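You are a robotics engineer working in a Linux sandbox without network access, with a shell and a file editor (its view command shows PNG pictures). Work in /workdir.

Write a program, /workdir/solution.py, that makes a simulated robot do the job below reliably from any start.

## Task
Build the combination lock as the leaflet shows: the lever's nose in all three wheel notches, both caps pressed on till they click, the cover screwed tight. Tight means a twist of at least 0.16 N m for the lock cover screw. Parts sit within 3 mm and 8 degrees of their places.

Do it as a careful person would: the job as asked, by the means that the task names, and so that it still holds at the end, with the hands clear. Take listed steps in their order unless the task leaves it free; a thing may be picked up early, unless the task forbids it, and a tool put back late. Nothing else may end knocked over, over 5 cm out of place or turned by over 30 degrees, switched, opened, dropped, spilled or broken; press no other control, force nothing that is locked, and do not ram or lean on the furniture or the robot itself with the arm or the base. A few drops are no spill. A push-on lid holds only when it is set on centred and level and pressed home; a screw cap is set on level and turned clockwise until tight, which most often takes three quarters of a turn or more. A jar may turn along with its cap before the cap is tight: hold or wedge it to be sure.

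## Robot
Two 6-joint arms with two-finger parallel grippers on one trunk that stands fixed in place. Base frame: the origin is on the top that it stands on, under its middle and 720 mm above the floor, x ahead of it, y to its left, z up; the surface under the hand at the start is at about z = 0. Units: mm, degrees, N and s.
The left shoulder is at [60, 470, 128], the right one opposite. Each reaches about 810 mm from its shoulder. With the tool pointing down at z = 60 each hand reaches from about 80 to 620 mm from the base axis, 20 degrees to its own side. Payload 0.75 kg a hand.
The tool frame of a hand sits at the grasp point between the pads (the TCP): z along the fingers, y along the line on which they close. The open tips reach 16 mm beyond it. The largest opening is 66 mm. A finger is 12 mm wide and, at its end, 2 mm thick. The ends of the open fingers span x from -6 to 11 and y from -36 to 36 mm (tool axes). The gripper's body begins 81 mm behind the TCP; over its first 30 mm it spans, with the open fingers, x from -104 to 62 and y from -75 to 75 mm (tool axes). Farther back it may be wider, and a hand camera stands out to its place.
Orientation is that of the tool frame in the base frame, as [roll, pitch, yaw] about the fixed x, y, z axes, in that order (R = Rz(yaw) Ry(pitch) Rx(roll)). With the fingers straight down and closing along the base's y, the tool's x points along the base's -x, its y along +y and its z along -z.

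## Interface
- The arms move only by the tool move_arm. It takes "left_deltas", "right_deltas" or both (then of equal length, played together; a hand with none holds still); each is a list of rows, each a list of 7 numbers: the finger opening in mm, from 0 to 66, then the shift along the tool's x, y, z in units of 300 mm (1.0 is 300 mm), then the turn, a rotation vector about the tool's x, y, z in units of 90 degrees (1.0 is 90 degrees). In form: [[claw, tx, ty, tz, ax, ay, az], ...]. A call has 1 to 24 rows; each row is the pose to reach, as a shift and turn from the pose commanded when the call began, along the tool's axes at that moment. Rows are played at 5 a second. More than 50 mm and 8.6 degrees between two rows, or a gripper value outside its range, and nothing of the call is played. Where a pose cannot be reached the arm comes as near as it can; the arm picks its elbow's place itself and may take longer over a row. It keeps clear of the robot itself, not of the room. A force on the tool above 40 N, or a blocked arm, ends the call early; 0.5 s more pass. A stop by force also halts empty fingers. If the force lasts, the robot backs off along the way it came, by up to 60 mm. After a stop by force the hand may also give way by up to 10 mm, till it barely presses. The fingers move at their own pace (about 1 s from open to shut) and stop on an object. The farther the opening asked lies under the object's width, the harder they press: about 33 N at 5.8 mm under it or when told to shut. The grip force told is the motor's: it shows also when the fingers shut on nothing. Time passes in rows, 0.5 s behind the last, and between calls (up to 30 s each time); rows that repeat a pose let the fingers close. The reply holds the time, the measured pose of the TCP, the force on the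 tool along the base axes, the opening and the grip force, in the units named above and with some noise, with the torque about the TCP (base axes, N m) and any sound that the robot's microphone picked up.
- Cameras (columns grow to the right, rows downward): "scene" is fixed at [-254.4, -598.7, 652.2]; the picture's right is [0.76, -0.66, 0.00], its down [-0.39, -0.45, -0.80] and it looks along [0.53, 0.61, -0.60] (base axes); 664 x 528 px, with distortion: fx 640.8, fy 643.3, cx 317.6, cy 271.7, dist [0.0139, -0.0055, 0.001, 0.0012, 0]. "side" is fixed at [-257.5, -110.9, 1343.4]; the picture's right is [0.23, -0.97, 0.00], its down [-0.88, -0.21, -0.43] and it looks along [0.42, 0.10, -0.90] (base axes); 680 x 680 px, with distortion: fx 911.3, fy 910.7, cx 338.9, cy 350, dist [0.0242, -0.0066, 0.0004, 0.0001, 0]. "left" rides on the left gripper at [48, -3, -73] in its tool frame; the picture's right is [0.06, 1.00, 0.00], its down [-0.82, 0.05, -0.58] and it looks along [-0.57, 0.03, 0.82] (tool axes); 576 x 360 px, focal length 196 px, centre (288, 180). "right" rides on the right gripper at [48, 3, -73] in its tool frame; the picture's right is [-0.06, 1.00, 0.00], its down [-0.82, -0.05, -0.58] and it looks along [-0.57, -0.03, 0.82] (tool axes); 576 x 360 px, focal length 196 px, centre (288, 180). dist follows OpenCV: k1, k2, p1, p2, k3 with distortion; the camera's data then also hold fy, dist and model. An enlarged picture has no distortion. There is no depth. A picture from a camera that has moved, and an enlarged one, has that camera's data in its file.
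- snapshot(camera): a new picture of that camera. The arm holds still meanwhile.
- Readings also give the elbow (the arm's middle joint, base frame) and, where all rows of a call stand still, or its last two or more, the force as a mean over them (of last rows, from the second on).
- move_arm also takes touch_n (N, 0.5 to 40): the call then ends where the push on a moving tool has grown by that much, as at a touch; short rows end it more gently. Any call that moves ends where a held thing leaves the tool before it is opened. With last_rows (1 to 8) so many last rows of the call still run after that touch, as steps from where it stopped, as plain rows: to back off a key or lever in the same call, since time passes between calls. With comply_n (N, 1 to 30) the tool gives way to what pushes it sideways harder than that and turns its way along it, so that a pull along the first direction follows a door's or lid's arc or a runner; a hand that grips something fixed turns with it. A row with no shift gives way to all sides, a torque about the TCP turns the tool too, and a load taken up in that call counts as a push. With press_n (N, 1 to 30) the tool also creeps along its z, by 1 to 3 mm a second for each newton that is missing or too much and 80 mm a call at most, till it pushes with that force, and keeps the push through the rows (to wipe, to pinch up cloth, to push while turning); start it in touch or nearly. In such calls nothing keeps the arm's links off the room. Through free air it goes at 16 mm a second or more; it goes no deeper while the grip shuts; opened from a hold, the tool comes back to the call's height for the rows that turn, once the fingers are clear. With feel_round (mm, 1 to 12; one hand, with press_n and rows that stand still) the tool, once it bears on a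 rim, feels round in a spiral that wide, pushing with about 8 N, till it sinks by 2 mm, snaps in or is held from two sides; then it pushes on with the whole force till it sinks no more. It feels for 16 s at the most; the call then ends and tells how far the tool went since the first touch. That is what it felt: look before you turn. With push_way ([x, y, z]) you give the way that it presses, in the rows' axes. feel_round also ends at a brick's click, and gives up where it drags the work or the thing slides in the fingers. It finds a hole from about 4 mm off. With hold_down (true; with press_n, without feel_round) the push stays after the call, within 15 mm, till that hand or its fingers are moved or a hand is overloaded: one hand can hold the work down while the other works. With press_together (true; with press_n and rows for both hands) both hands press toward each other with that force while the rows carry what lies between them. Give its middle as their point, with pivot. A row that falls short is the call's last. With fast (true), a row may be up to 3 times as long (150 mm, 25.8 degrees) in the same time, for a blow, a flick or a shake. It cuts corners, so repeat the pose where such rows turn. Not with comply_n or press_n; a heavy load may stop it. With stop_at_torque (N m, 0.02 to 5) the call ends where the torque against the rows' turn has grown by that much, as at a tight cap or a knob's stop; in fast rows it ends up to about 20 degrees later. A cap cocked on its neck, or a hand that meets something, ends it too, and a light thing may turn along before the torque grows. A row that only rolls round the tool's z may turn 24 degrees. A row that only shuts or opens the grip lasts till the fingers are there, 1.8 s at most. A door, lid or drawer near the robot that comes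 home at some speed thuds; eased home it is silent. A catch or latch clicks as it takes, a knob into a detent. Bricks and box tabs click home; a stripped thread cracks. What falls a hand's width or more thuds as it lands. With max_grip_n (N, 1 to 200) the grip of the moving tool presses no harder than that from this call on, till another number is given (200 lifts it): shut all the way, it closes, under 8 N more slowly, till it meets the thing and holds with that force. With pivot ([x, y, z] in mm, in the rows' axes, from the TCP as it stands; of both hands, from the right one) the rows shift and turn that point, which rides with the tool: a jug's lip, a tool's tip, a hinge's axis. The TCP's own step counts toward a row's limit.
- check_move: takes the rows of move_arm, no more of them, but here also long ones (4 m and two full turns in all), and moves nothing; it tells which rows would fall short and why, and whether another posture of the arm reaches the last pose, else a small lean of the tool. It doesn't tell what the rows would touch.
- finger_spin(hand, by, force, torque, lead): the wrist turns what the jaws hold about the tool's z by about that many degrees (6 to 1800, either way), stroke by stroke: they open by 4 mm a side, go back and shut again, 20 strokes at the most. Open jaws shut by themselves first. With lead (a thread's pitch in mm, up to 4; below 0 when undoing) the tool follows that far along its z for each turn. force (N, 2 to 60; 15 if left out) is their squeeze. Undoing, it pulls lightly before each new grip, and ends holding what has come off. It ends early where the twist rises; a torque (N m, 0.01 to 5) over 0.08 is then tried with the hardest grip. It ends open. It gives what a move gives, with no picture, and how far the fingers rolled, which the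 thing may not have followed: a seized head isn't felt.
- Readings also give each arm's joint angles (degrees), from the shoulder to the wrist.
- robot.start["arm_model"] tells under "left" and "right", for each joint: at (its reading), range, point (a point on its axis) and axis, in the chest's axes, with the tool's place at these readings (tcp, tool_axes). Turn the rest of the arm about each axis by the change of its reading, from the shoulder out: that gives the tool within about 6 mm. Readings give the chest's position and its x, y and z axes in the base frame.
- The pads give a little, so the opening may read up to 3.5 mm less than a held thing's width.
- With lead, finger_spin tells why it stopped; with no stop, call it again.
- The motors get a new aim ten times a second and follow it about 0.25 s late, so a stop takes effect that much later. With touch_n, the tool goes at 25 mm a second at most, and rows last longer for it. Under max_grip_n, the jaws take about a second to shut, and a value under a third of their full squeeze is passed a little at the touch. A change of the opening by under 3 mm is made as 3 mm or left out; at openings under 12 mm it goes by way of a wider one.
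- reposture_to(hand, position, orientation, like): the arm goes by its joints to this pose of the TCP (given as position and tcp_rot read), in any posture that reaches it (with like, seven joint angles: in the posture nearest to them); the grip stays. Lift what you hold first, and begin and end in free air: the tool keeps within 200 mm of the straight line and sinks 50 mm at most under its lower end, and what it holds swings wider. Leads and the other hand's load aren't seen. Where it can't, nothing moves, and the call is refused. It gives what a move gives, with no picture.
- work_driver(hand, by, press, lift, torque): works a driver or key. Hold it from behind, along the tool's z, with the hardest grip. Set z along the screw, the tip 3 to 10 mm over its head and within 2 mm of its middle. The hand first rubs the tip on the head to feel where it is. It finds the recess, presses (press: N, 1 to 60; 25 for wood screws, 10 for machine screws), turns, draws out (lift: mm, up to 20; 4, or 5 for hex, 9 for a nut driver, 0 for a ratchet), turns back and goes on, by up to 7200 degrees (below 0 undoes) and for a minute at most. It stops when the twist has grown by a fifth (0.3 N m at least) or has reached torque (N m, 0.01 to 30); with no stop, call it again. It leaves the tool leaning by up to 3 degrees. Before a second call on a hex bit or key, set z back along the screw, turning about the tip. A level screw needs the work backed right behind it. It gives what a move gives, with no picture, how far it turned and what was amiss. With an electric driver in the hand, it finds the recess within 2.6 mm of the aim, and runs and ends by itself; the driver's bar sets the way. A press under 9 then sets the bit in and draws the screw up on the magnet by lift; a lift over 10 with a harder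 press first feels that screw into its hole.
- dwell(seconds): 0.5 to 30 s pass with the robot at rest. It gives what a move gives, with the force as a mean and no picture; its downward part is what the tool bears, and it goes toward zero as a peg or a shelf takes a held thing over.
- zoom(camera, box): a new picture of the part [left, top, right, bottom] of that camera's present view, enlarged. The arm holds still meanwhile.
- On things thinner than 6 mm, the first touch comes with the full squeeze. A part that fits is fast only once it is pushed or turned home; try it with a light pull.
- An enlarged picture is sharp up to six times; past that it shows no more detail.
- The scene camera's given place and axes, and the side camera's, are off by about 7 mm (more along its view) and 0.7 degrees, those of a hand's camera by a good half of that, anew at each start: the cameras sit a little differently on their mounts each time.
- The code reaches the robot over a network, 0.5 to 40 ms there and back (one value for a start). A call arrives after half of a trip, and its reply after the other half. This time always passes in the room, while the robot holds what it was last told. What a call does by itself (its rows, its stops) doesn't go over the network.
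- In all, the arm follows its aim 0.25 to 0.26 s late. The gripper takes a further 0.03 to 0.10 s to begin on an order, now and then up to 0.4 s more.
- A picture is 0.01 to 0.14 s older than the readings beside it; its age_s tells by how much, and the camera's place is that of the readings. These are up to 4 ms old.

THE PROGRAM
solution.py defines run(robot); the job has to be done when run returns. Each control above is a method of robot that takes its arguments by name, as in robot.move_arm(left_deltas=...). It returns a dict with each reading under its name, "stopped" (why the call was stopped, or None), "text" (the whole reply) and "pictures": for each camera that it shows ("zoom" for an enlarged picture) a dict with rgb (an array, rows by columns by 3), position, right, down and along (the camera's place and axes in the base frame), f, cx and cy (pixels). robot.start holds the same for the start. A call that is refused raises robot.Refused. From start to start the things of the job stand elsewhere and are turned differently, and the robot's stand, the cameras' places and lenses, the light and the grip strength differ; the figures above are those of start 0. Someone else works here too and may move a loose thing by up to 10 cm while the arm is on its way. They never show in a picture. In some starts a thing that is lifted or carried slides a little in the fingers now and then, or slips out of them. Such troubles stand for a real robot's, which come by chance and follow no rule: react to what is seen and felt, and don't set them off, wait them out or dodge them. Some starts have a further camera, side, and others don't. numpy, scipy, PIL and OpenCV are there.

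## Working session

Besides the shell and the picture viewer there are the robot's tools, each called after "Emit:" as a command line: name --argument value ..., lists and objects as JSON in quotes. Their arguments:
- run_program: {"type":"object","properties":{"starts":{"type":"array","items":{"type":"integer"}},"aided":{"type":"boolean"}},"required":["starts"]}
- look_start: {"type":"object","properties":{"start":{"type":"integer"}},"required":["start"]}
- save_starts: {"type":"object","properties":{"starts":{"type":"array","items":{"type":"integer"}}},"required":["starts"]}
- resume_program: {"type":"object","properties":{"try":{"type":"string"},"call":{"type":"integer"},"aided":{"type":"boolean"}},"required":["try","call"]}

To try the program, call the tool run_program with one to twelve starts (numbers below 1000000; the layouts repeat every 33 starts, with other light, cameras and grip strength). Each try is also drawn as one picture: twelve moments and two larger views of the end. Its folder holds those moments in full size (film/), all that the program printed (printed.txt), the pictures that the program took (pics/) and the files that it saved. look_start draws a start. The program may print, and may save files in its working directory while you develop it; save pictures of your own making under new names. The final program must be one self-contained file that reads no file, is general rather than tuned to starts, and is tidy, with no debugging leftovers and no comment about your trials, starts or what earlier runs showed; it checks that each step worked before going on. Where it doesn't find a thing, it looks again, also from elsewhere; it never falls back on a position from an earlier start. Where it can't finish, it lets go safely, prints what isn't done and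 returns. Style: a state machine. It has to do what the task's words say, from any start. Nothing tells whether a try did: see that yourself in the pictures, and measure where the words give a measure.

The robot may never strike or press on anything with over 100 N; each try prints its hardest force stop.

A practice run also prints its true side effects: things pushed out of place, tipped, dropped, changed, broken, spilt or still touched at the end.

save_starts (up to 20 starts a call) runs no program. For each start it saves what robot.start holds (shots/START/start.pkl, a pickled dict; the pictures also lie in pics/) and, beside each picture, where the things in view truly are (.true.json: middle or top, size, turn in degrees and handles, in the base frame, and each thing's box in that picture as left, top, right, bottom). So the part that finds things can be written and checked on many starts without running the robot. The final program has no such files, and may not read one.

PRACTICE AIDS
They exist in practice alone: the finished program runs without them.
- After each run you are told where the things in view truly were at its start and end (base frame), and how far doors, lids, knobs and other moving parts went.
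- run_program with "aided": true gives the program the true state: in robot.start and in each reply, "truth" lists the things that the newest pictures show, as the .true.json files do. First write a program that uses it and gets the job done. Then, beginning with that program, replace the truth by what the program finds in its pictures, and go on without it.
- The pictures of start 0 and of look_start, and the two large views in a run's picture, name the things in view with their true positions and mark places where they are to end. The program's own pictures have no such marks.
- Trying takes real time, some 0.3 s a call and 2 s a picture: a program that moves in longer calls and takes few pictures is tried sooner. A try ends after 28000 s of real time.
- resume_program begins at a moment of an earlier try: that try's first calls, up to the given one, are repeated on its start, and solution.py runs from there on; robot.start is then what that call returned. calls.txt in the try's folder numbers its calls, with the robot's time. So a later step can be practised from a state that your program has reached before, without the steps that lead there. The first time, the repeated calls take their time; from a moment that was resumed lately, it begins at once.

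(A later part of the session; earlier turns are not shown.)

```bash
cd /workdir && cat src/00_head.py src/10_geometry.py src/20_arm.py
```

```text
"""Build the combination lock with a two-armed robot.

The arms first calibrate their joints and hand cameras on pictures of the bench and map it.
A state machine then takes the parts in the leaflet's order: find, pick, relay or stand up
where needed, fit, verify. Lengths are in mm, angles in degrees, poses are 4 x 4 matrices.
"""
from dataclasses import dataclass, field
from functools import cached_property, lru_cache
from itertools import product

import cv2
import numpy as np
from scipy import ndimage, sparse
from scipy.sparse.csgraph import connected_components
from scipy.spatial import ConvexHull
from scipy.spatial.transform import Rotation

X, Y, Z = 0, 1, 2
UP = np.array([0.0, 0.0, 1.0])


class Trouble(Exception):
    """A step did not work out."""


# ---------------------------------------------------------------- geometry

def rot(axis, degrees):
    """Turn about a coordinate axis; an array of angles gives an array of poses."""
    angle = np.radians(degrees)
    T = np.zeros(np.shape(angle) + (4, 4))
    i, j = (axis + 1) % 3, (axis + 2) % 3
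    T[..., axis, axis] = T[..., 3, 3] = 1
    T[..., i, i] = T[..., j, j] = np.cos(angle)
    T[..., j, i], T[..., i, j] = np.sin(angle), -np.sin(angle)
    return T


def shift(x=0.0, y=0.0, z=0.0):
    offset = np.stack(np.broadcast_arrays(x, y, z), -1)
    T = np.tile(np.eye(4), offset.shape[:-1] + (1, 1))
    T[..., :3, 3] = offset
    return T


def make_pose(position, matrix):
    T = shift(*position)
    T[:3, :3] = Rotation.from_matrix(matrix).as_matrix()
    return T


def small_pose(step):
    """Pose from a shift and a rotation vector."""
    return make_pose(step[:3], Rotation.from_rotvec(step[3:], degrees=True).as_matrix())


def pose_step(T):
    """Shift and rotation vector of a pose."""
    turn = Rotation.from_matrix(T[..., :3, :3]).as_rotvec(degrees=True)
    return np.concatenate([T[..., :3, 3], turn], -1)


def apply(T, points):
    return np.asarray(points) @ np.swapaxes(T[..., :3, :3], -1, -2) + T[..., None, :3, 3].reshape(
        T.shape[:-2] + (1,) * (np.ndim(points) - 1) + (3,))


def unit(vectors):
    return vectors / np.maximum(norm(vectors, axis=-1, keepdims=True), 1e-9)


def angle_between(a, b):
    return np.degrees(np.arccos(np.clip(np.sum(unit(a) * unit(b), -1), -1, 1)))


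def wrap(degrees):
    return (degrees + 180) % 360 - 180


def heading(vector):
    return np.degrees(np.arctan2(vector[..., Y], vector[..., X]))


def grid(*axes):
    """All combinations of the given values, one flat array for each axis."""
    return [a.ravel().astype(float) for a in np.meshgrid(*axes, indexing='ij')]


inv, norm = np.linalg.inv, np.linalg.norm
DOWN = rot(Y, 180)


# ---------------------------------------------------------------- arms

UPPER_ARM, FOREARM, HAND_LENGTH, ELBOW_CRANK = 305.9, 300.0, 199.74, 11.22
JOINT_LOW = np.array([-170, -100, 20, -110, 14, -170])
JOINT_HIGH = np.array([170, 66, 172, 110, 122, 170])
DEAD_BAND = np.array([0.3, 0.5, 0.5, 0.2, 0.2, 0.35])
RUN_UP = np.array([0.6, 0, 0, 1.0, 0, 1.0])
LINK_WEIGHTS = (1.06e-3, 0.7e-3, 1.2e-3)
ROW_TURN, MAX_ROWS, WIDE_OPEN = 6.0, 24, 66.0


class Link:
    """The robot's controls, with the newest readings kept."""

    def __init__(self, robot):
        self.robot, self.reading, self.clicks = robot, robot.start, 0

    def call(self, control, **arguments):
        try:
            reply = getattr(self.robot, control)(**arguments)
        except self.robot.Refused as refusal:
            raise Trouble(f'{control} was refused: {refusal}') from refusal
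        if 'left_position' in reply:
            self.reading = reply
            self.clicks += any(line.startswith('heard') and ('snap' in line or 'click' in line)
                               for line in reply['text'].splitlines())
        return reply


class Arm:
    """One arm. Poses and joints are true ones, that is readings corrected by the calibration."""

    def __init__(self, link, side):
        self.link, self.side = link, side
        self.sign = -1 if side == 'left' else 1
        self.shoulder = np.array([60.0, -470.0 * self.sign, 128.0])
        self.offset = np.zeros(6)
        self.trim = np.zeros(6)
        self.opening = WIDE_OPEN
        self.command = self.read_joints()
        self.aim = self.command.copy()
        self.in_step = False
        picture = link.reading['pictures'][side]
        self.lens = np.array([picture['cx'], picture['cy'], picture['f']], float)
        self.frame = np.array(np.shape(picture['rgb'])[1::-1]) if 'rgb' in picture else np.array([576, 360])
        self.told_mount = inv(self.read_pose()) @ told_camera(picture)
        self.mount = self.told_mount.copy()

    def frames(self, joints):
        """Poses of the shoulder, the elbow, the wrist's three joints and the tool."""
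        q = np.moveaxis(np.asarray(joints, float), -1, 0)
        waist = shift(*self.shoulder) @ rot(Z, self.sign * q[0])
        elbow = waist @ rot(Y, q[1] + ELBOW_CRANK) @ shift(z=UPPER_ARM)
        wrist = elbow @ rot(Y, q[2] - 90 - ELBOW_CRANK) @ shift(x=FOREARM)
        hand = wrist @ rot(X, self.sign * q[3]) @ rot(Y, q[4]) @ rot(X, self.sign * q[5])
        return elbow, wrist, hand @ rot(Y, 90) @ shift(z=HAND_LENGTH)

    def forward(self, joints):
        return self.frames(joints)[-1]

    def inverse(self, T):
        """Joints for tool poses, elbow up; NaN where out of reach."""
        wrist = T[..., :3, 3] - HAND_LENGTH * T[..., :3, Z] - self.shoulder
        out, high = norm(wrist[..., :2], axis=-1), wrist[..., Z]
        span = np.hypot(out, high)
        cosine = (UPPER_ARM ** 2 + span ** 2 - FOREARM ** 2) / (2 * UPPER_ARM * span)
        lean = np.arctan2(out, high) - np.arccos(np.where(abs(cosine) < 1, cosine, np.nan))
        pitch = np.degrees(np.arctan2(UPPER_ARM * np.cos(lean) - high, out - UPPER_ARM * np.sin(lean)))
        W = rot(Y, -pitch) @ rot(Z, -heading(wrist)) @ T @ rot(Y, -90)
        second = np.degrees(lean) - ELBOW_CRANK
        return np.stack([self.sign * heading(wrist), second, pitch + 90 - second,
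                         self.sign * np.degrees(np.arctan2(W[..., 1, 0], -W[..., 2, 0])),
                         np.degrees(np.arccos(np.clip(W[..., 0, 0], -1, 1))),
                         self.sign * np.degrees(np.arctan2(W[..., 0, 1], W[..., 0, 2]))], -1)

    def read(self, name):
        return self.link.reading[f'{self.side}_{name}']

    def read_pose(self):
        turn = Rotation.from_euler('xyz', self.read('tcp_rot'), degrees=True)
        return make_pose(self.read('position'), turn.as_matrix())

    def read_joints(self):
        return self.inverse(self.read_pose())

    @property
    def joints(self):
        return self.read_joints() + self.offset

    @property
    def pose(self):
        return self.forward(self.joints)

    def command_for(self, joints):
        """The command under which the arm hangs at these joints."""
        nudged = joints + np.vstack([np.zeros(6), 0.1 * np.eye(6)])
        energy = sum(weight * frame[:, Z, 3] for weight, frame in zip(LINK_WEIGHTS, self.frames(nudged)))
        return joints - self.offset + self.trim + (energy[1:] - energy[0]) / np.radians(0.1)

    def send(self, commands, **options):
        """Play joint commands as rows; tells whether all of them were played."""
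        for first in range(0, len(commands), MAX_ROWS):
            chunk = np.array(commands[first:first + MAX_ROWS])
            steps = pose_step(inv(self.forward(self.command)) @ self.forward(chunk))
            rows = [[float(self.opening), *map(float, step / ([300] * 3 + [90] * 3))] for step in steps]
            reply = self.link.call('move_arm', **{f'{self.side}_deltas': rows}, **options)
            self.command = chunk[-1]
            if reply['stopped'] or 'out of reach' in reply['text']:
                self.lose_step()
                return False
        return True

    def lose_step(self):
        """After a call that moved the command by itself, take the command to be where the arm is."""
        self.command, self.aim = self.read_joints(), self.joints
        self.in_step = False

    def regain_step(self):
        """In free air, give the arm an absolute command so that relative rows add up again."""
        self.aim, self.trim = self.joints, np.zeros(6)
        self.command = self.command_for(self.aim)
        T = self.forward(self.command)
        angles = Rotation.from_matrix(T[:3, :3]).as_euler('xyz', degrees=True)
        self.link.call('reposture_to', hand=self.side, position=T[:3, 3].tolist(),
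                       orientation=angles.tolist(), like=np.insert(self.command, 2, 0).tolist())
        self.in_step = True

    def between(self, path, speed):
        """Joints along a path of waypoints, at most `speed` mm or a row's turn apart."""
        fine = np.vstack([np.linspace(a, b, 8, endpoint=False) for a, b in zip(path, path[1:])] + [path[-1]])
        poses = self.forward(fine)
        steps = pose_step(inv(poses[:-1]) @ poses[1:])
        effort = np.maximum(norm(steps[:, :3], axis=1) / speed, norm(steps[:, 3:], axis=1) / ROW_TURN)
        clock = np.r_[0, np.cumsum(effort + 1e-9)]
        ticks = np.linspace(0, clock[-1], int(np.ceil(clock[-1])) + 1)[1:]
        return np.array([np.interp(ticks, clock, joint) for joint in fine.T]).T

    def follow(self, *legs, **options):
        """Play legs of (waypoints, speed), leading each moving joint by its friction."""
        commands, drive = [], np.zeros(6)
        for waypoints, speed in legs:
            if np.isnan(waypoints).any():
                raise Trouble('a pose is out of reach')
            for aim in self.between(np.vstack([self.aim, waypoints]), speed):
                drive, self.aim = np.clip(drive + (aim - self.aim) / 0.1, -1, 1), aim
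                commands.append(self.command_for(aim) + DEAD_BAND * drive)
        return self.send(commands + commands[-1:], **options)

    def straight(self, start, end):
        """Waypoints on the line between two poses."""
        step = pose_step(inv(start) @ end)
        count = int(norm(step[:3]) / 12) + 1
        return self.inverse(np.array([start @ small_pose(step * k / count) for k in range(1, count + 1)]))

    def go(self, T, speed=15.0, **options):
        return self.follow((self.straight(self.forward(self.aim), T), speed), **options)

    def come_down(self, T, clear=0.0, speed=5.0):
        """Come down onto a pose, each joint from the same side every time and in line from `clear` above it."""
        above, in_line = shift(z=clear + 14) @ T, shift(z=clear) @ T
        approach = self.straight(self.forward(self.aim), above)
        run_up = approach[-1:] - RUN_UP
        descent = np.vstack([self.straight(above, in_line), self.straight(in_line, T)])
        return self.follow((approach, 18), (run_up, 18), (descent, speed))

    def learn_trim(self, gain):
        self.trim -= np.clip(gain * (self.joints - self.aim), -1, 1)

    def land(self, T, tolerance, clear=0.0, tries=4):
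        """Come down onto a pose in free air, again and again until it is met."""
        for attempt in range(tries):
            if not self.come_down(T, clear):
                raise Trouble('the arm met something on its way down')
            error = self.pose[:3, 3] - T[:3, 3]
            note('  land', error, (self.joints - self.aim)) #dev
            self.learn_trim(0.5 if attempt else 0.8)
            if norm(error * (1, 1, 0.7)) < tolerance:
                break
        return error

    def grip(self, opening):
        """Work the fingers on the spot; gives the opening they reach."""
        self.opening = float(np.clip(opening, 0, WIDE_OPEN))
        self.send([self.command] * 2)
        return self.read('grip_width')


def told_camera(picture):
    return make_pose(picture['position'], np.array([picture['right'], picture['down'], picture['along']]).T)
```

```bash
cd /workdir && cat src/30_camera.py src/40_shape.py
```

```text
# ---------------------------------------------------------------- cameras and their calibration

class View:
    """A hand camera's picture and the true pose it was taken from."""

    def __init__(self, arm, picture):
        self.arm, self.rgb = arm, np.asarray(picture['rgb'], np.uint8)
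        self.focal = float(picture['f'])
        self.centre = np.array([picture['cx'], picture['cy']]) - 0.5
        self.size = np.array(self.rgb.shape[1::-1])
        self.told_joints = arm.inverse(told_camera(picture) @ inv(arm.told_mount))
        self.width = self.gap = arm.read('grip_width')
        self.correction = np.eye(4)
        self.update()

    def update(self):
        self.pose = self.arm.forward(self.told_joints + self.arm.offset) @ self.arm.mount @ self.correction
        self.tool = self.pose @ inv(self.arm.mount)
        self.eye = self.pose[:3, 3]

    def project(self, points):
        """Pixels and depths of points."""
        local = (points - self.eye) @ self.pose[:3, :3]
        depth = np.maximum(local[..., 2:], 1e-3)
        return self.focal * local[..., :2] / depth + self.centre, depth[..., 0]

    def inside(self, pixels, margin=2):
        return np.all((pixels >= margin) & (pixels < self.size - 1 - margin), -1)

    def on_plane(self, pixel, height):
        ray = self.pose[:3, :3] @ np.append((np.asarray(pixel) - self.centre) / self.focal, 1)
        return self.eye + ray * (height - self.eye[Z]) / ray[Z]

    def homography(self, corner, cell, height):
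        """From a level grid (rows along x, columns along y) to pixels."""
        plane = np.array([[0, cell, corner[X]], [cell, 0, corner[Y]], [0, 0, height]], float)
        plane[:, 2] -= self.eye
        lens = np.array([[self.focal, 0, self.centre[0]], [0, self.focal, self.centre[1]], [0, 0, 1]])
        return lens @ self.pose[:3, :3].T @ plane

    def from_above(self, image, corner, cell, shape, height):
        """An image of this view laid onto a level grid."""
        return cv2.warpPerspective(image, self.homography(corner, cell, height), shape[::-1],
                                   flags=cv2.INTER_LINEAR | cv2.WARP_INVERSE_MAP)


def take_view(arm, points=None):
    """A picture from a hand's camera, enlarged round the given points."""
    if points is None:
        return View(arm, arm.link.call('snapshot', camera=arm.side)['pictures'][arm.side])
    local = apply(inv(arm.pose @ arm.mount), points)
    pixels = np.clip(arm.lens[:2] + arm.lens[2] * local[:, :2] / np.maximum(local[:, 2:], 1), 0, arm.frame)
    size = arm.frame * np.clip(np.ceil(72 * (np.ptp(pixels, axis=0) / arm.frame).max()) / 72, 1 / 6, 1)
    corner = np.clip(np.rint((pixels.min(0) + pixels.max(0) - size) / 2), 0, arm.frame - size)
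    box = np.rint(np.r_[corner, corner + size]).astype(int).tolist()
    return View(arm, arm.link.call('zoom', camera=arm.side, box=box)['pictures']['zoom'])


def bench_features(view, cell=0.7, size=720):
    """Upright SIFT features of a view laid onto the bench: pixels, places and descriptors."""
    corner = view.on_plane(view.size / 2, 0)[:2] - cell * size / 2
    grey = cv2.cvtColor(view.rgb, cv2.COLOR_RGB2GRAY).astype(np.float32)
    grey = np.clip(120 * (grey / np.median(grey)) ** 0.6, 1, 255)
    flat = view.from_above(grey, corner, cell, (size, size), 5).astype(np.uint8)
    sift = cv2.SIFT_create(1300, contrastThreshold=0.008)
    found = sift.detect(flat, cv2.erode((flat > 0).astype(np.uint8), np.ones((15, 15))))
    keys = list({key.pt: key for key in found}.values())
    for key in keys:
        key.angle = 0
    keys, descriptors = sift.compute(flat, keys)
    if len(keys) < 12:
        return np.zeros((0, 2)), np.zeros((0, 2)), np.zeros((0, 128), np.float32)
    spots = np.array([key.pt for key in keys]) - 0.25
    places = corner + cell * spots[:, ::-1]
    pixels, _ = view.project(np.c_[places, np.full(len(places), 5)])
    return pixels, places, np.sqrt(descriptors / descriptors.sum(1, keepdims=True))


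def match_features(first, second, reach=75):
    """Index pairs of the features that two views share."""
    (_, here, mine), (_, there, yours) = first, second
    if min(len(here), len(there)) < 12 or norm(here.mean(0) - there.mean(0)) > 330:
        return np.zeros((0, 2), int)
    likeness = mine @ yours.T
    for axis in (X, Y):
        likeness *= abs(here[:, axis, None].astype(np.float32) - there[:, axis].astype(np.float32)) < reach
    rows, best = np.arange(len(here)), likeness.argmax(1)
    top, mutual = likeness[rows, best], likeness.argmax(0)[best] == rows
    likeness[rows, best] = 0
    good = rows[mutual & (top > 0.88) & (1 - top < 0.7 * (1 - likeness.max(1)))]
    if len(good) >= 12:
        _, agree = cv2.findHomography(here[good], there[best[good]], cv2.RANSAC, 4.0)
        if agree is not None and agree.sum() >= 12:
            return np.c_[good, best[good]][agree.ravel() > 0]
    return np.zeros((0, 2), int)


def feature_tracks(views):
    """Landmarks seen three times or more: for each sighting its view, landmark and pixel; their places."""
    features = [bench_features(view) for view in views]
    first = np.cumsum([0] + [len(f[0]) for f in features])
    pairs = np.vstack([match_features(features[i], features[j]) + first[[i, j]]
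                       for i in range(len(views)) for j in range(i)])
    graph = sparse.coo_matrix((np.ones(len(pairs)), pairs.T), shape=(first[-1], first[-1]))
    label = connected_components(graph, directed=False)[1]
    keep = np.bincount(label)[label] >= 3
    if keep.sum() < 300:
        raise Trouble('the pictures of the bench do not overlap')
    landmark = np.unique(label[keep], return_inverse=True)[1]
    pixels, places = (np.vstack([f[k] for f in features])[keep] for k in (0, 1))
    points = np.zeros((landmark.max() + 1, 3))
    points[landmark, :2] = places
    return np.repeat(np.arange(len(views)), np.diff(first))[keep], landmark, pixels, points


def camera_slopes(view):
    """How the camera moves, in its own axes, with the six joint offsets and with its mount."""
    joints = view.told_joints + view.arm.offset + 0.01 * np.eye(6)
    moved = view.arm.forward(joints) @ view.arm.mount @ view.correction
    return np.c_[100 * pose_step(inv(view.pose) @ moved).T, np.eye(6)]


def adjust_bundle(arms, views, tracks, tolerances, mount_spread):
    """Fit joint offsets, camera mounts and landmarks to the sightings; gives the median error in pixels."""
    seen_in, landmark, pixels, points = tracks
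    mounts = [arm.mount for arm in arms]
    count, rows = len(views), np.repeat(np.arange(2 * len(pixels)), 9)
    columns = np.c_[6 * seen_in[:, None] + np.arange(6), 6 * count + 3 * landmark[:, None] + np.arange(3)]
    spread = np.r_[np.tile([3.0] * 6 + [mount_spread] * 3 + [0.4] * 3, len(arms)),
                   np.tile([0.3] * 3 + [0.06] * 3, count)]
    stiffness = (0.4 / spread) ** 2
    focal = np.array([view.focal for view in views])[seen_in, None]
    centre = np.array([view.centre for view in views])[seen_in]
    for tolerance in tolerances:
        poses = np.array([view.pose for view in views])[seen_in]
        local = np.einsum('nji,nj->ni', poses[:, :3, :3], points[landmark] - poses[:, :3, 3])
        error = pixels - centre - focal * local[:, :2] / local[:, 2:]
        weight = 1 / np.sqrt(1 + (error ** 2).sum(1) / tolerance ** 2)
        slope = np.zeros((len(local), 2, 3))
        slope[:, 0, 0] = slope[:, 1, 1] = focal[:, 0] / local[:, 2]
        slope[:, :, 2] = -focal * local[:, :2] / local[:, 2:] ** 2
        slope *= weight[:, None, None]
        blocks = np.concatenate([-slope, np.radians(np.cross(slope, local[:, None])),
                                 np.einsum('nak,njk->naj', slope, poses[:, :3, :3])], 2)
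        jacobian = sparse.csr_matrix((blocks.ravel(), (rows, np.repeat(columns, 2, 0).ravel())))
        on_bench = np.zeros_like(points) + 1e-5
        on_bench[:, Z] += 0.1 / tolerance ** 2 / (1 + (points[:, Z] / (2 * tolerance)) ** 2) ** 2
        normal = (jacobian.T @ jacobian + sparse.diags(np.r_[np.zeros(6 * count), on_bench.ravel()])).tocsr()
        pull = jacobian.T @ (error * weight[:, None]).ravel()
        pull[6 * count + Z::3] -= on_bench[:, Z] * points[:, Z]
        cameras, marks = slice(6 * count), slice(6 * count, None)
        loose = normal[marks, marks].tobsr((3, 3))
        loose.data[:] = inv(loose.data)
        coupling = normal[cameras, marks]
        reduced = normal[cameras, cameras].toarray() - (coupling @ loose @ coupling.T).toarray()
        chain = np.c_[np.zeros((6 * count, 12 * len(arms))), np.eye(6 * count)]
        for i, view in enumerate(views):
            k = arms.index(view.arm)
            chain[6 * i:6 * i + 6, 12 * k:12 * k + 12] = camera_slopes(view)
        now = np.concatenate([np.r_[arm.offset, pose_step(inv(mount) @ arm.mount)] for arm, mount in zip(arms, mounts)]
                             + [pose_step(view.correction) for view in views])
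        step = np.linalg.solve(chain.T @ reduced @ chain + np.diag(stiffness),
                               chain.T @ (pull[cameras] - coupling @ (loose @ pull[marks])) - stiffness * now)
        points += np.clip(loose @ (pull[marks] - coupling.T @ (chain @ step)), -40, 40).reshape(-1, 3)
        for arm, change in zip(arms, step[:12 * len(arms)].reshape(-1, 12)):
            arm.offset, arm.aim = arm.offset + change[:6], arm.aim + change[:6]
            arm.mount = arm.mount @ small_pose(change[6:])
        for view, change in zip(views, step[12 * len(arms):].reshape(-1, 6)):
            view.correction = view.correction @ small_pose(change)
            view.update()
    return float(np.median(norm(error, axis=1)))


# ---------------------------------------------------------------- shapes and how they are fitted to pictures

class Shape:
    """A rigid thing as convex solids, fixed edges and round walls whose outline depends on the view."""

    def __init__(self, spacing):
        self.spacing, self.edges, self.walls, self.solids = spacing, [], [], []

    def along(self, length):
        count = int(np.clip(np.ceil(length / self.spacing), 2, 48))
        return (np.arange(count)[:, None] + 0.5) / count

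    def lines(self, *corners):
        for a, b in zip(np.array(corners, float), np.array(corners[1:], float)):
            points = a + self.along(norm(b - a)) * (b - a)
            self.edges.append(np.c_[points, np.tile(unit(b - a), (len(points), 1))])
        return self

    def ring(self, radius, z, at=(0, 0), gap=0.0):
        """A level circle, open by `gap` degrees to either side of the x axis."""
        angle = np.radians(gap + (360 - 2 * gap) * self.along(max(2 * np.pi * radius, 16 * self.spacing)))
        cos, sin, zero = np.cos(angle), np.sin(angle), 0 * angle
        self.edges.append(np.c_[at[0] + radius * cos, at[1] + radius * sin, z + zero, -sin, cos, zero])
        return self

    def box(self, xs, ys, zs, rounding=0.0):
        """A block; rounded edges show a little inside its corners."""
        low, high = np.array([xs, ys, zs], float).T + [[0.3 * rounding], [-0.3 * rounding]]
        self.solids.append(np.array(list(product(*zip(low, high)))))
        for axis, corner in product(range(3), self.solids[-1]):
            if corner[axis] == low[axis]:
                step = np.eye(3)[axis]
                self.lines(corner + rounding * step, corner + (high[axis] - low[axis] - rounding) * step)
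        return self

    def lathe(self, *profile, at=(0, 0), gap=0.0):
        """A round body through (radius, height) points, from the bottom up."""
        around = np.radians(np.arange(0, 360, 22.5))
        rims = [np.c_[at[0] + r * np.cos(around), at[1] + r * np.sin(around), z + 0 * around] for r, z in profile]
        self.solids.append(np.vstack(rims))
        for (r0, z0), (r1, z1) in zip(profile, profile[1:]):
            for t in self.along(np.hypot(r1 - r0, z1 - z0))[:, 0]:
                self.walls.append([*at, r0 + t * (r1 - r0), z0 + t * (z1 - z0), (r1 - r0) / (z1 - z0)])
        for radius, z in profile:
            self.ring(radius, z, at, gap)
        return self

    @cached_property
    def corners(self):
        return np.vstack(self.solids)

    @cached_property
    def middle(self):
        return (self.corners.min(0) + self.corners.max(0)) / 2

    @cached_property
    def radius(self):
        return norm(self.corners - self.middle, axis=1).max()

    @cached_property
    def faces(self):
        return [np.unique(ConvexHull(solid).equations.round(4), axis=0) for solid in self.solids]

    def outline(self, eye):
        """Points and directions of all edges as seen from `eye`, hidden ones included."""
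        edges = list(self.edges)
        if self.walls:
            x, y, radius, z, slope = np.array(self.walls).T
            cosine = (radius + slope * (eye[Z] - z)) / np.hypot(eye[X] - x, eye[Y] - y)
            seen = abs(cosine) < 0.97
            for side in (-1, 1):
                angle = np.arctan2(eye[Y] - y, eye[X] - x) + side * np.arccos(np.clip(cosine, -1, 1))
                cos, sin = np.cos(angle), np.sin(angle)
                edges.append(np.c_[x + radius * cos, y + radius * sin, z, slope * cos, slope * sin, 1 + 0 * z][seen])
        edges = np.vstack(edges)
        return edges[:, :3], unit(edges[:, 3:])

    def hides(self, points, eye, margin):
        """Which points the solids, grown by `margin`, hide from `eye`."""
        hidden = np.zeros(len(points), bool)
        for faces in self.faces:
            start = faces[:, :3] @ points.T + faces[:, 3:] - margin
            rise = faces[:, :3] @ eye[:, None] + faces[:, 3:] - margin - start
            cross = -start / np.where(rise == 0, 1e-9, rise)
            enter = np.where(rise < 0, cross, 0).max(0)
            hidden |= np.maximum(enter, 0) < np.where(rise >= 0, cross, 1).min(0)
        return hidden


FINGER_SECTIONS = np.array([  # z, x from, x to, inner face, outer face
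    [15.8, -1.1, 8.8, -0.3, 1.1], [-25, -16.5, 16.5, 4.0, 19.5], [-52, -27, 27, 7.0, 27], [-72, -27, 27, 7.0, 27]])
FINGER_TIP, PAD_MIDDLE = 15.8, 3.5
HOUSING = [((-22, 22), (-73, 73), (-102, -72)), ((-118, -56), (-32, 32), (-142, -89)),
           ((38, 63), (-22, 22), (-96, -70)), ((-56, 40), (-38, 38), (-215, -80))]


def finger_corners(width, side):
    return np.array([[[x, side * (width / 2 + y), z] for x, y in ((x0, y0), (x1, y0), (x1, y1), (x0, y1))]
                     for z, x0, x1, y0, y1 in FINGER_SECTIONS])


@lru_cache(maxsize=None)
def finger_shape(width):
    shape = Shape(1.5)
    for side in (-1, 1):
        sections = finger_corners(width, side)
        shape.solids += [np.vstack(sections[:2]), np.vstack(sections[1:])]
        shape.lines(*sections[0], sections[0, 0])
        for tip, knuckle in zip(*sections[:2]):
            shape.lines(tip, knuckle)
    return shape


def seen_edges(shape, pose, view, others=()):
    """The edge samples of a placed shape that a view shows: points, pixels, normals and pixels per mm."""
    eye = apply(inv(pose), view.eye)
    points, tangents = shape.outline(eye)
    keep = view.inside(view.project(apply(pose, points))[0], 4)
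    keep[keep] = ~shape.hides(points[keep], eye, -0.08)
    points, tangents = apply(pose, points[keep]), tangents[keep] @ pose[:3, :3].T
    keep = np.ones(len(points), bool)
    for other, place in [*others, (finger_shape(round(view.gap, 1)), view.tool)]:
        if other is not shape:
            keep[keep] = ~other.hides(apply(inv(place), points[keep]), apply(inv(place), view.eye), 0.4)
    pixels, depth = view.project(points[keep])
    along = view.project(points[keep] + 0.1 * tangents[keep])[0] - pixels
    return points[keep], pixels, unit(along)[:, ::-1] * [1, -1], view.focal / depth


@lru_cache(maxsize=12)
def log_picture(view, level):
    if level:
        return cv2.pyrDown(log_picture(view, level - 1))
    return cv2.GaussianBlur(np.log(view.rgb.astype(np.float32) + 15), (0, 0), 0.8)


def sample(image, pixels):
    flat = pixels.reshape(len(pixels), -1, 2).astype(np.float32)
    values = cv2.remap(image, flat, None, cv2.INTER_LINEAR, borderMode=cv2.BORDER_REPLICATE)
    return values.reshape(pixels.shape[:-1] + image.shape[2:])


def edge_strength(across, along):
    """0 to 1, from the changes of log colour across and along an expected edge."""
    contrast = np.maximum(np.sqrt(np.maximum((across ** 2).sum(-1) - 3 * (along ** 2).sum(-1), 0)) - 0.015, 0)
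    return contrast / (contrast + 0.1)


def find_edges(view, pixels, normals, reach):
    """Offsets along the normals to edges within about `reach` pixels, and how strong these are."""
    level = int(np.clip(np.ceil(np.log2(np.median(reach) / 3.2)), 0, 4))
    taps = np.arange(-10, 11)
    tangents = normals[:, ::-1] * [-1, 1]
    spots = (pixels[:, None, None] / 2 ** level + taps[:, None, None] * normals[:, None, None]
             + np.array([-1, 0, 1])[:, None] * tangents[:, None, None])
    strip = sample(log_picture(view, level), spots)
    strength = edge_strength((strip[:, 2:] - strip[:, :-2]).mean(2), strip[:, 1:-1, 2] - strip[:, 1:-1, 0])
    before, peak, after = strength[:, :-2], strength[:, 1:-1], strength[:, 2:]
    offset = (taps[2:-2] + (before - after) / np.minimum(2 * (before + after - 2 * peak), -1e-6)) * 2 ** level
    weight = np.where((peak > before) & (peak >= after), peak * np.exp(-0.5 * (offset / reach[:, None]) ** 2), 0)
    return (weight ** 2 * offset).sum(1) / ((weight ** 2).sum(1) + 1e-9), weight.max(1)


@dataclass
class Fit:
    pose: np.ndarray
    score: float = 0.0
    seen: int = 0


def fit(shape, pose, views, spread, reach, axes=np.eye(4), others=(), slack=0.3):
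    """Fit a shape's pose to the edges in some views.

    `spread` is how far each shift and turn along `axes` may go, `reach` how far off the edges may be
    at first, and `slack` how far the views may disagree. The score is the share of edges found.
    """
    frame = make_pose(apply(pose, shape.middle), axes[:3, :3])
    state = np.zeros(6 + 2 * len(views))
    stiffness = 1 / np.r_[spread, np.full(2 * len(views), slack if len(views) > 1 else 1e-3)] ** 2
    for blur in np.geomspace(reach, 0.3, 4 + int(2 * np.log2(max(reach / 0.3, 1)))).tolist() + [0.3]:
        placed = frame @ small_pose(state[:6]) @ inv(frame) @ pose
        normal, pull, found = np.diag(stiffness), -stiffness * state, []
        for i, view in enumerate(views):
            points, pixels, normals, scale = seen_edges(shape, placed, view, others)
            if len(points) < 6:
                continue
            drift = slice(6 + 2 * i, 8 + 2 * i)
            width = np.hypot(blur * scale, 0.8)
            offset, strength = find_edges(view, pixels + scale[:, None] * state[drift], normals, width)
            lean = ((pixels - view.centre) * normals).sum(1) / view.focal
            push = np.c_[normals, -lean] @ view.pose[:3, :3].T @ frame[:3, :3]
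            slopes = np.zeros((len(points), len(state)))
            slopes[:, :3], slopes[:, drift] = push, normals
            slopes[:, 3:6] = np.radians(np.cross(apply(inv(frame), points) - state[:3], push))
            weight = strength * (scale / width) ** 2 * min(1.0, 60 / len(points))
            normal += slopes.T @ (weight[:, None] * slopes)
            pull += slopes.T @ (weight * offset / scale)
            found.append(strength)
        state += np.linalg.solve(normal, pull)
    found = np.concatenate(found + [np.zeros(1)])
    return Fit(frame @ small_pose(state[:6]) @ inv(frame) @ pose, float(found.mean()), len(found) - 1)


def centre_on_fingers(arm, views):
    """Correct the place of a hand camera by where it sees its own fingertips."""
    own = [view for view in views if view.arm is arm]
    fits = [fit(finger_shape(round(view.width, 1)), view.tool, [view], [2] * 3 + [0.01] * 3, 2.0) for view in own]
    error = np.median([apply(inv(view.tool), found.pose[:3, 3]) for view, found in zip(own, fits)], 0)
    arm.mount = shift(*-error) @ arm.mount
    for view in own:
        view.update()


def calibrate(arms, views):
    """Find the joint offsets and camera mounts; gives the median error in pixels."""
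    tracks = feature_tracks(views)
    adjust_bundle(arms, views, tracks, np.geomspace(40, 0.6, 13).tolist() + [0.6] * 5, 6.0)
    for arm in arms:
        centre_on_fingers(arm, views)
    return adjust_bundle(arms, views, tracks, [2, 1, 0.6, 0.6, 0.6, 0.6], 0.1)
```

```bash
cd /workdir && cat src/50_parts.py src/60_space.py
```

```text
# ---------------------------------------------------------------- the lock and its parts
# The lock's frame stands on the bench under the main post, its x axis towards the bolt's end.

PILLARS, THIN_PIN, BOLT_PIN, LEVER_PIN = ((76, -31), (-34, 32)), (36, 31), (72, 0), (46.5, 0)


def base_shape():
    shape = Shape(2.5).box((-73, 117), (-60, 60), (0, 22.6), 1.8).box((-43.6, 87), (-42.1, 42.1), (22, 28), 0.7)
    shape.lathe((11, 29), (11, 34)).lathe((6, 34), (6, 74.8), (4.5, 76.3))
    shape.lathe((3, 29), (3, 54.3), (2, 55.3), at=THIN_PIN).lathe((3.5, 29), (3.5, 40.2), (2.5, 41.2), at=BOLT_PIN)
    for place in PILLARS:
        shape.lathe((6.9, 29), (6.9, 81.8), at=place).ring(3, 81.8, place)
    return shape.box((58, 84), (12.5, 17.5), (29, 34.8), 1).box((58, 84), (-17.5, -12.5), (29, 34.8), 1)


def wheel_shape():
    shape = Shape(1.5).lathe((27, 0), (27, 5), gap=9.6).ring(14.2, 5).ring(6.45, 5)
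    return shape.lines((26.6, 4.5, 5), (19, 4.5, 5), (19, -4.5, 5), (26.6, -4.5, 5))


def cap_shape(radius):
    return Shape(0.8).lathe((radius, 0), (radius, 10.6), (radius - 1.2, 12.3)).ring(radius, 7.6)


def bolt_shape():
    shape = Shape(1.5).box((-15.5, 28.5), (-12, 12), (0, 17.5), 1).box((-36.3, -15), (-12, 12), (0, 4.5), 1)
    return shape.lathe((3.5, 4.5), (3.5, 35.3), (2.5, 36.3), at=(-25.5, 0)).ring(4.8, 17.5)


def lever_shape():
    shape = Shape(1.0).box((-8.9, 8.9), (-8.9, 8.9), (0, 23), 1).box((8, 26), (-3, 3), (0, 23), 1)
    return shape.ring(4.2, 23).ring(4.2, 0)


def cover_shape():
    shape = Shape(3.0).box((-69, 69), (-46, 46), (0, 62), 2).lathe((14.1, 62), (14.1, 78)).ring(3.5, 78)
    for x, y in PILLARS:
        shape.ring(3.4, 62, (x - 21.5, y))
    return shape


BASE, WHEEL, BOLT, LEVER, COVER = base_shape(), wheel_shape(), bolt_shape(), lever_shape(), cover_shape()
POST_CAP, LEVER_CAP = cap_shape(10.5), cap_shape(8.0)
SPACER = Shape(1.0).lathe((12.4, 0), (12.4, 4)).ring(7.0, 4)
DISC = Shape(1.2).lathe((17.6, 0), (17.6, 5.5), (17, 6)).ring(6.6, 6)
SPRING = Shape(0.8).lathe((6.05, 0), (6.05, 16)).ring(3.6, 16).ring(3.6, 0)
PLUNGER = Shape(0.8).lathe((6.8, 0), (6.8, 18.7), (4, 21.8)).ring(6.8, 11.2)
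SCREW = Shape(0.6).lathe((2, -12), (3, -10.5), (3, 0)).lathe((5.5, 0), (5.5, 3), (4.3, 4.1))


def grips(point, width, depths, turns=(0, 180), tilts=range(-180, 180, 5), across=(PAD_MIDDLE,)):
    """Tool poses that pinch a part at `point`, the tips `depths` beyond it; with their widths and costs."""
    turn, tilt, depth, x = grid(turns, tilts, depths, across)
    poses = shift(*point) @ rot(Z, turn) @ rot(Y, tilt) @ DOWN @ shift(-x, 0, depth - FINGER_TIP)
    return poses, np.full(len(poses), width), 0.25 * (max(depths) - depth) + 0.1 * abs(x - PAD_MIDDLE)


class Kind:
    """A kind of part: its shape, the turns that leave it the same, how it can lie and be held."""

    def __init__(self, shape, holds, rests=(0,), round_=True, reversible=False):
        self.shape, self.round = shape, round_
        self.grips, self.widths, self.costs = (np.concatenate(column) for column in zip(*holds))
        self.spins = rot(Z, np.arange(0.0, 360, 15 if round_ else 360))
        if reversible:
            self.spins = np.vstack([self.spins, shift(z=2 * shape.middle[Z]) @ rot(X, 180) @ self.spins])
        self.rests = [self.grounded(turn if np.ndim(turn) else rot(Y, turn)) for turn in rests]

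    def grounded(self, turn):
        """The pose with this turn that has its middle over the origin and touches the plane z = 0."""
        centred = turn @ shift(*-self.shape.middle)
        return shift(z=-apply(centred, self.shape.corners)[:, Z].min()) @ centred


RIM_TURNS = [turn for turn in range(0, 360, 10) if 25 < (turn + 90) % 180 < 155]
wheel = Kind(WHEEL, [grips((0, 0, 2.5), 54, (7.5, 4.5, 1.9), RIM_TURNS, (-20, -10, 0, 10, 20))], round_=False)
spacer = Kind(SPACER, [grips((0, 0, 2), 24.8, (7, 4, 1.5), (0,), (-20, -10, 0, 10, 20))], reversible=True)
disc = Kind(DISC, [grips((0, 0, 3), 35.2, (7.5, 4.5, 2.4), (0,), (-20, -10, 0, 10, 20))])
post_cap = Kind(POST_CAP, [grips((0, 0, 6.5), 21, (4.5, 2.5), (0,))], (0, 90, 180))
lever_cap = Kind(LEVER_CAP, [grips((0, 0, 6.5), 16, (4.5, 2.5), (0,))], (0, 90, 180))
spring = Kind(SPRING, [grips((0, 0, 9), 12.1, (6.5, 4, 2), (0,))], (0, 90), reversible=True)
plunger = Kind(PLUNGER, [grips((0, 0, 11), 13.6, (7, 4, 2), (0,))], (0, 90, 180))
screw = Kind(SCREW, [grips((0, 0, 1.5), 11, (3.5, 2.5), (0,), across=(2, PAD_MIDDLE, 5.5))], (76, 180))
bolt = Kind(BOLT, [grips((x, 0, 12), 24, (4,)) for x in (0, 10, 16, 22)], round_=False)
lever = Kind(LEVER, [grips((0, 0, 13), 17.8, (7, 3)), grips((8.5, 0, 11.5), 35, (3,), (90, 270))],
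             (0, rot(X, 90), -90), round_=False, reversible=True)
cover = Kind(COVER, [grips((0, 0, 70), 28.2, (6,), range(0, 360, 15), (-10, 0, 10))], round_=False)


@dataclass(eq=False)
class Part:
    name: str
    kind: Kind
    seat: np.ndarray            # its place in the lock's frame
    mouth: float                # the height at which it first meets what it goes onto
    drop: float = 0.0           # how far above the seat it may be let go
    pose: np.ndarray = None
    fitted: bool = False

    @property
    def shape(self):
        return self.kind.shape

    @property
    def placed(self):
        return self.shape, self.pose

    @property
    def target(self):
        return shift(z=self.drop) @ self.seat

    @property
    def entry(self):
        return self.mouth - self.seat[Z, 3]


def leaflet():
    """The parts in the order in which they go in."""
    parts = []
    for level, metal in enumerate(('brass', 'steel', 'copper')):
        parts += [Part(f'{metal} wheel', wheel, shift(z=34 + 9 * level), 76.3, 3),
                  Part(f'spacer {level + 1}', spacer, shift(z=39 + 9 * level), 76.3, 8)]
    return parts + [
        Part('drive disc', disc, shift(z=61), 76.3, 3),
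        Part('post cap', post_cap, shift(z=68.5), 76.3),
        Part('bolt', bolt, shift(*BOLT_PIN, 29), 41.2),
        Part('lever', lever, shift(*LEVER_PIN, 33.5) @ rot(Z, 180), 65.5),
        Part('lever cap', lever_cap, shift(*LEVER_PIN, 57.7), 65.5),
        Part('spring', spring, shift(*THIN_PIN, 29), 55.3, 10),
        Part('plunger', plunger, shift(*THIN_PIN, 45), 55.3),
        Part('cover', cover, shift(21.5, 0, 23), 82),
        *[Part(f'screw {k + 1}', screw, shift(*place, 92), 97) for k, place in enumerate(PILLARS)]]


# ---------------------------------------------------------------- free space and planning in it

CELL, MAP_CORNER, MAP_SHAPE = 1.5, np.array([-150.0, -570.0]), (560, 880)
LEVELS = np.r_[0:30:2, 30:102:3, 102:200:12, 230, 600]
HOVER, MOVE_COST = 45.0, 3.0
BEST_UPWARD = np.array([0.12, 0, -1])   # in tool axes: a slight lean puts the camera more nearly overhead


def map_cells(points):
    cells = np.clip(np.rint((points[..., :2] - MAP_CORNER) / CELL), 0, np.subtract(MAP_SHAPE, 1)).astype(int)
    return cells[..., 0], cells[..., 1]


def draw_solids(placed):
    """A height map of (shape, pose) pairs."""
    height = np.zeros(MAP_SHAPE, np.float32)
    solids = [apply(pose, solid) for shape, pose in placed for solid in shape.solids]
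    for solid in sorted(solids, key=lambda corners: corners[:, Z].max()):
        outline = cv2.convexHull(np.rint(16 * (solid[:, 1::-1] - MAP_CORNER[::-1]) / CELL).astype(np.int32))
        cv2.fillConvexPoly(height, outline, float(solid[:, Z].max()), shift=4)
    return height


def robot_body():
    """The room that the robot keeps free round its mast and shoulders."""
    shape = Shape(50.0)
    for radius, top in ((56, 70), (38, 110), (20, 590)):
        shape.lathe((radius, 0), (radius, top))
    for side, (radius, top) in product((-1, 1), ((118, 80), (88, 130), (50, 190))):
        shape.lathe((radius, 0), (radius, top), at=(60, 470 * side))
    return shape, np.eye(4)


def lattice(near, far, counts):
    """Points that fill the block between two four-cornered sections."""
    u, v, w = (t[:, None] for t in grid(*[np.linspace(0, 1, count) for count in counts]))
    a, b, c, d = near[:, None] * (1 - w) + far[:, None] * w
    return (a * (1 - u) + b * u) * (1 - v) + (d * (1 - u) + c * u) * v


@lru_cache(maxsize=None)
def hand_points(opening):
    blocks = []
    for side in (-1, 1):
        tip, knuckle, root, _ = finger_corners(opening, side)
        blocks += [lattice(tip, knuckle, (4, 2, 10)), lattice(knuckle, root, (5, 3, 4))]
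    for spans in HOUSING:
        blocks.append(np.transpose(grid(*[np.linspace(a, b, int((b - a) / 22) + 2) for a, b in spans])))
    return np.vstack(blocks)


class Space:
    """Where things stand, as heights and as the room to the side at each level."""

    def __init__(self, ground, placed):
        self.height = np.maximum(ground, draw_solids([robot_body(), *placed]))
        self.rooms = np.array([np.minimum(4 * CELL * cv2.distanceTransform(
            (self.height <= level).astype(np.uint8), cv2.DIST_L2, 5), 255).astype(np.uint8) for level in LEVELS])

    def room(self, points, below=0.0):
        """How far points, lowered by `below`, are from the nearest thing beside them."""
        cells, z = map_cells(points), points[..., Z] - below
        level = np.minimum(np.searchsorted(LEVELS, z), len(LEVELS) - 1)
        return np.where(z >= self.height[cells], self.rooms[level, *cells] / 4, 0)

    def crowding(self, tools, points, margin=0.0):
        """0 where points that ride with the tool have ample room, up to 1 where little; inf where they hit."""
        back = np.maximum(FINGER_TIP - points[:, Z], 0)
        spare = self.room(apply(tools, points), 0.3 + 0.05 * back + margin) - (0.5 + 0.05 * back + margin)
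        tight = (1 - spare / (4 + 0.08 * back)).max(-1, initial=0)
        return np.where(tight < 1, tight ** 2, np.inf)

    def posture_cost(self, arm, tools):
        """How awkward tool poses are for an arm; inf where it cannot take them."""
        joints = np.nan_to_num(arm.inverse(tools), nan=999)
        slack = np.minimum(joints - JOINT_LOW, JOINT_HIGH - joints)
        cost = (2 * np.clip(1 - slack / 30, 0, 1) ** 2 + (joints * [0, 0, 0, 1 / 120, 0, 1 / 250]) ** 2).sum(-1)
        elbow_room = self.room(arm.frames(joints)[0][..., :3, 3])
        return np.where((slack > 0).all(-1) & (elbow_room > 40), cost, np.inf)

    def hand_cost(self, arm, tools, openings):
        """The cost of bringing an open hand down to each of some tool poses."""
        cost = np.maximum(self.posture_cost(arm, tools), self.posture_cost(arm, shift(z=HOVER + 15) @ tools))
        for opening in set(openings):
            rows = np.flatnonzero((openings == opening) & np.isfinite(cost))
            for chunk in np.array_split(rows, len(rows) // 500 + 1):
                cost[chunk] += 4 * self.crowding(tools[chunk], hand_points(opening))
        return cost

    def clearings(self, count):
        """Level, open spots between the arms where a part can be set down."""
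        x, y = grid(np.arange(90, 400, 10), np.arange(-160, 260, 10))
        cells = map_cells(np.c_[x, y])
        spots = np.c_[x, y, self.height[cells]]
        level = (ndimage.minimum_filter(self.height, 41)[cells] > spots[:, Z] - 1) & (spots[:, Z] < 15)
        room = np.minimum(self.room(spots, -2), 60) + 0.5 * self.room(spots, -40)
        worth = np.where(level & (self.room(spots, -2) > 28), room - 0.3 * norm(spots[:, :2] - (130, 10), axis=1), -1e9)
        chosen = []
        while len(chosen) < count and worth.max() > -1e9:
            chosen.append(spots[worth.argmax()])
            worth[norm(spots - chosen[-1], axis=1) < 50] = -1e9
        return chosen

    def route(self, arm, goal, points):
        """Waypoints to the joints `goal` that keep the hand's and its load's points clear, as low as may be."""
        ends = arm.forward(np.array([arm.aim, goal]))
        middle = arm.inverse(shift(300, -150 * arm.sign, 220) @ DOWN)
        for margin, via, height in product((14, 4), ([], [middle]), (0, 70, 110, 150, 190, 230)):
            first, last = (raised(arm, end, height) for end in ends)
            path = np.array([arm.aim, first, *via, last, goal])
            if np.isnan(path).any():
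                continue
            tools = arm.forward(arm.between(path, 15))
            away = norm(tools[:, None, :2, 3] - ends[:, :2, 3], axis=-1).min(1)
            tools, margins = tools[away > 6], np.minimum(margin, 0.4 * (away[away > 6, None] - 6))
            if np.isfinite(self.crowding(tools, points, margins) + self.posture_cost(arm, tools)).all():
                return path[1:]
        raise Trouble('there is no clear way')


def raised(arm, T, height):
    """Joints for a pose lifted to at least `height`, drawn in if the arm is too short."""
    if T[Z, 3] >= height:
        return arm.inverse(T)
    T = shift(z=height - T[Z, 3]) @ T
    wrist = apply(T, (0, 0, -HAND_LENGTH)) - arm.shoulder
    excess = max(norm(wrist[:2]) - np.sqrt(595 ** 2 - wrist[Z] ** 2), 0)
    return arm.inverse(shift(*-excess * unit(wrist[:2])) @ T)


def jaw_opening(width):
    return np.minimum(np.ceil(width + 10), WIDE_OPEN)


@dataclass
class Move:
    """One pick and place: the part's pose at both ends and the tool's pose on the part."""
    arm: Arm
    start: np.ndarray
    goal: np.ndarray
    grip: np.ndarray
    width: float
    final: bool
    cost: float


def grip_costs(space, arm, kind, poses, tilt_scale):
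    """For each pose of a part and each grip the least cost, and the spin of the part that gives it."""
    turned = poses[:, None] @ kind.spins
    upward = np.einsum('psi,gij->psgj', turned[..., Z, :3], kind.grips[:, :3, :3])
    tilt, roll = angle_between(upward, -UP), 90 - angle_between(upward, np.eye(3)[Y])
    least_roll = abs(roll).min((1, 2), keepdims=True)
    pose, spin, grip = index = np.nonzero((tilt < 58) & (abs(roll) < least_roll + 8))
    cost = np.full(tilt.shape, np.inf)
    cost[index] = (space.hand_cost(arm, turned[pose, spin] @ kind.grips[grip], jaw_opening(kind.widths[grip]))
                   + (angle_between(upward[index], BEST_UPWARD) / tilt_scale) ** 2 + (roll[index] / 15) ** 2
                   + kind.costs[grip])
    return cost.min(1), cost.argmin(1)


def plan_move(space, arms, kind, pose, seat, spots):
    """The first move of the cheapest chain that takes a part to its seat, setting it down at `spots` if need be."""
    stations = [shift(*spot) @ rot(Z, turn) @ rest for spot in spots for rest in kind.rests
                for turn in range(0, 360, 360 if kind.round and abs(rest[Z, Z]) > 0.999 else 30)]
    poses = np.array([pose, *stations, seat])
    tables = []
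    for arm in arms:
        loose, seated = grip_costs(space, arm, kind, poses[:-1], 35), grip_costs(space, arm, kind, poses[-1:], 14)
        tables.append([np.vstack(pair) for pair in zip(loose, seated)])
    cost, spin = map(np.array, zip(*tables))
    to_go = np.r_[np.full(len(poses) - 1, np.inf), 0]
    for _ in range(4):
        onward = cost + to_go[:, None]
        total = MOVE_COST + cost + onward.min(1, keepdims=True)
        to_go[1:-1] = total.min((0, 2))[1:-1]
    a, g = np.unravel_index(total[:, 0].argmin(), total[:, 0].shape)
    goal = onward[a, :, g].argmin()
    return Move(arms[a], poses[0] @ kind.spins[spin[a, 0, g]], poses[goal] @ kind.spins[spin[a, goal, g]],
                kind.grips[g], kind.widths[g], goal == len(poses) - 1, total[a, 0, g])
```

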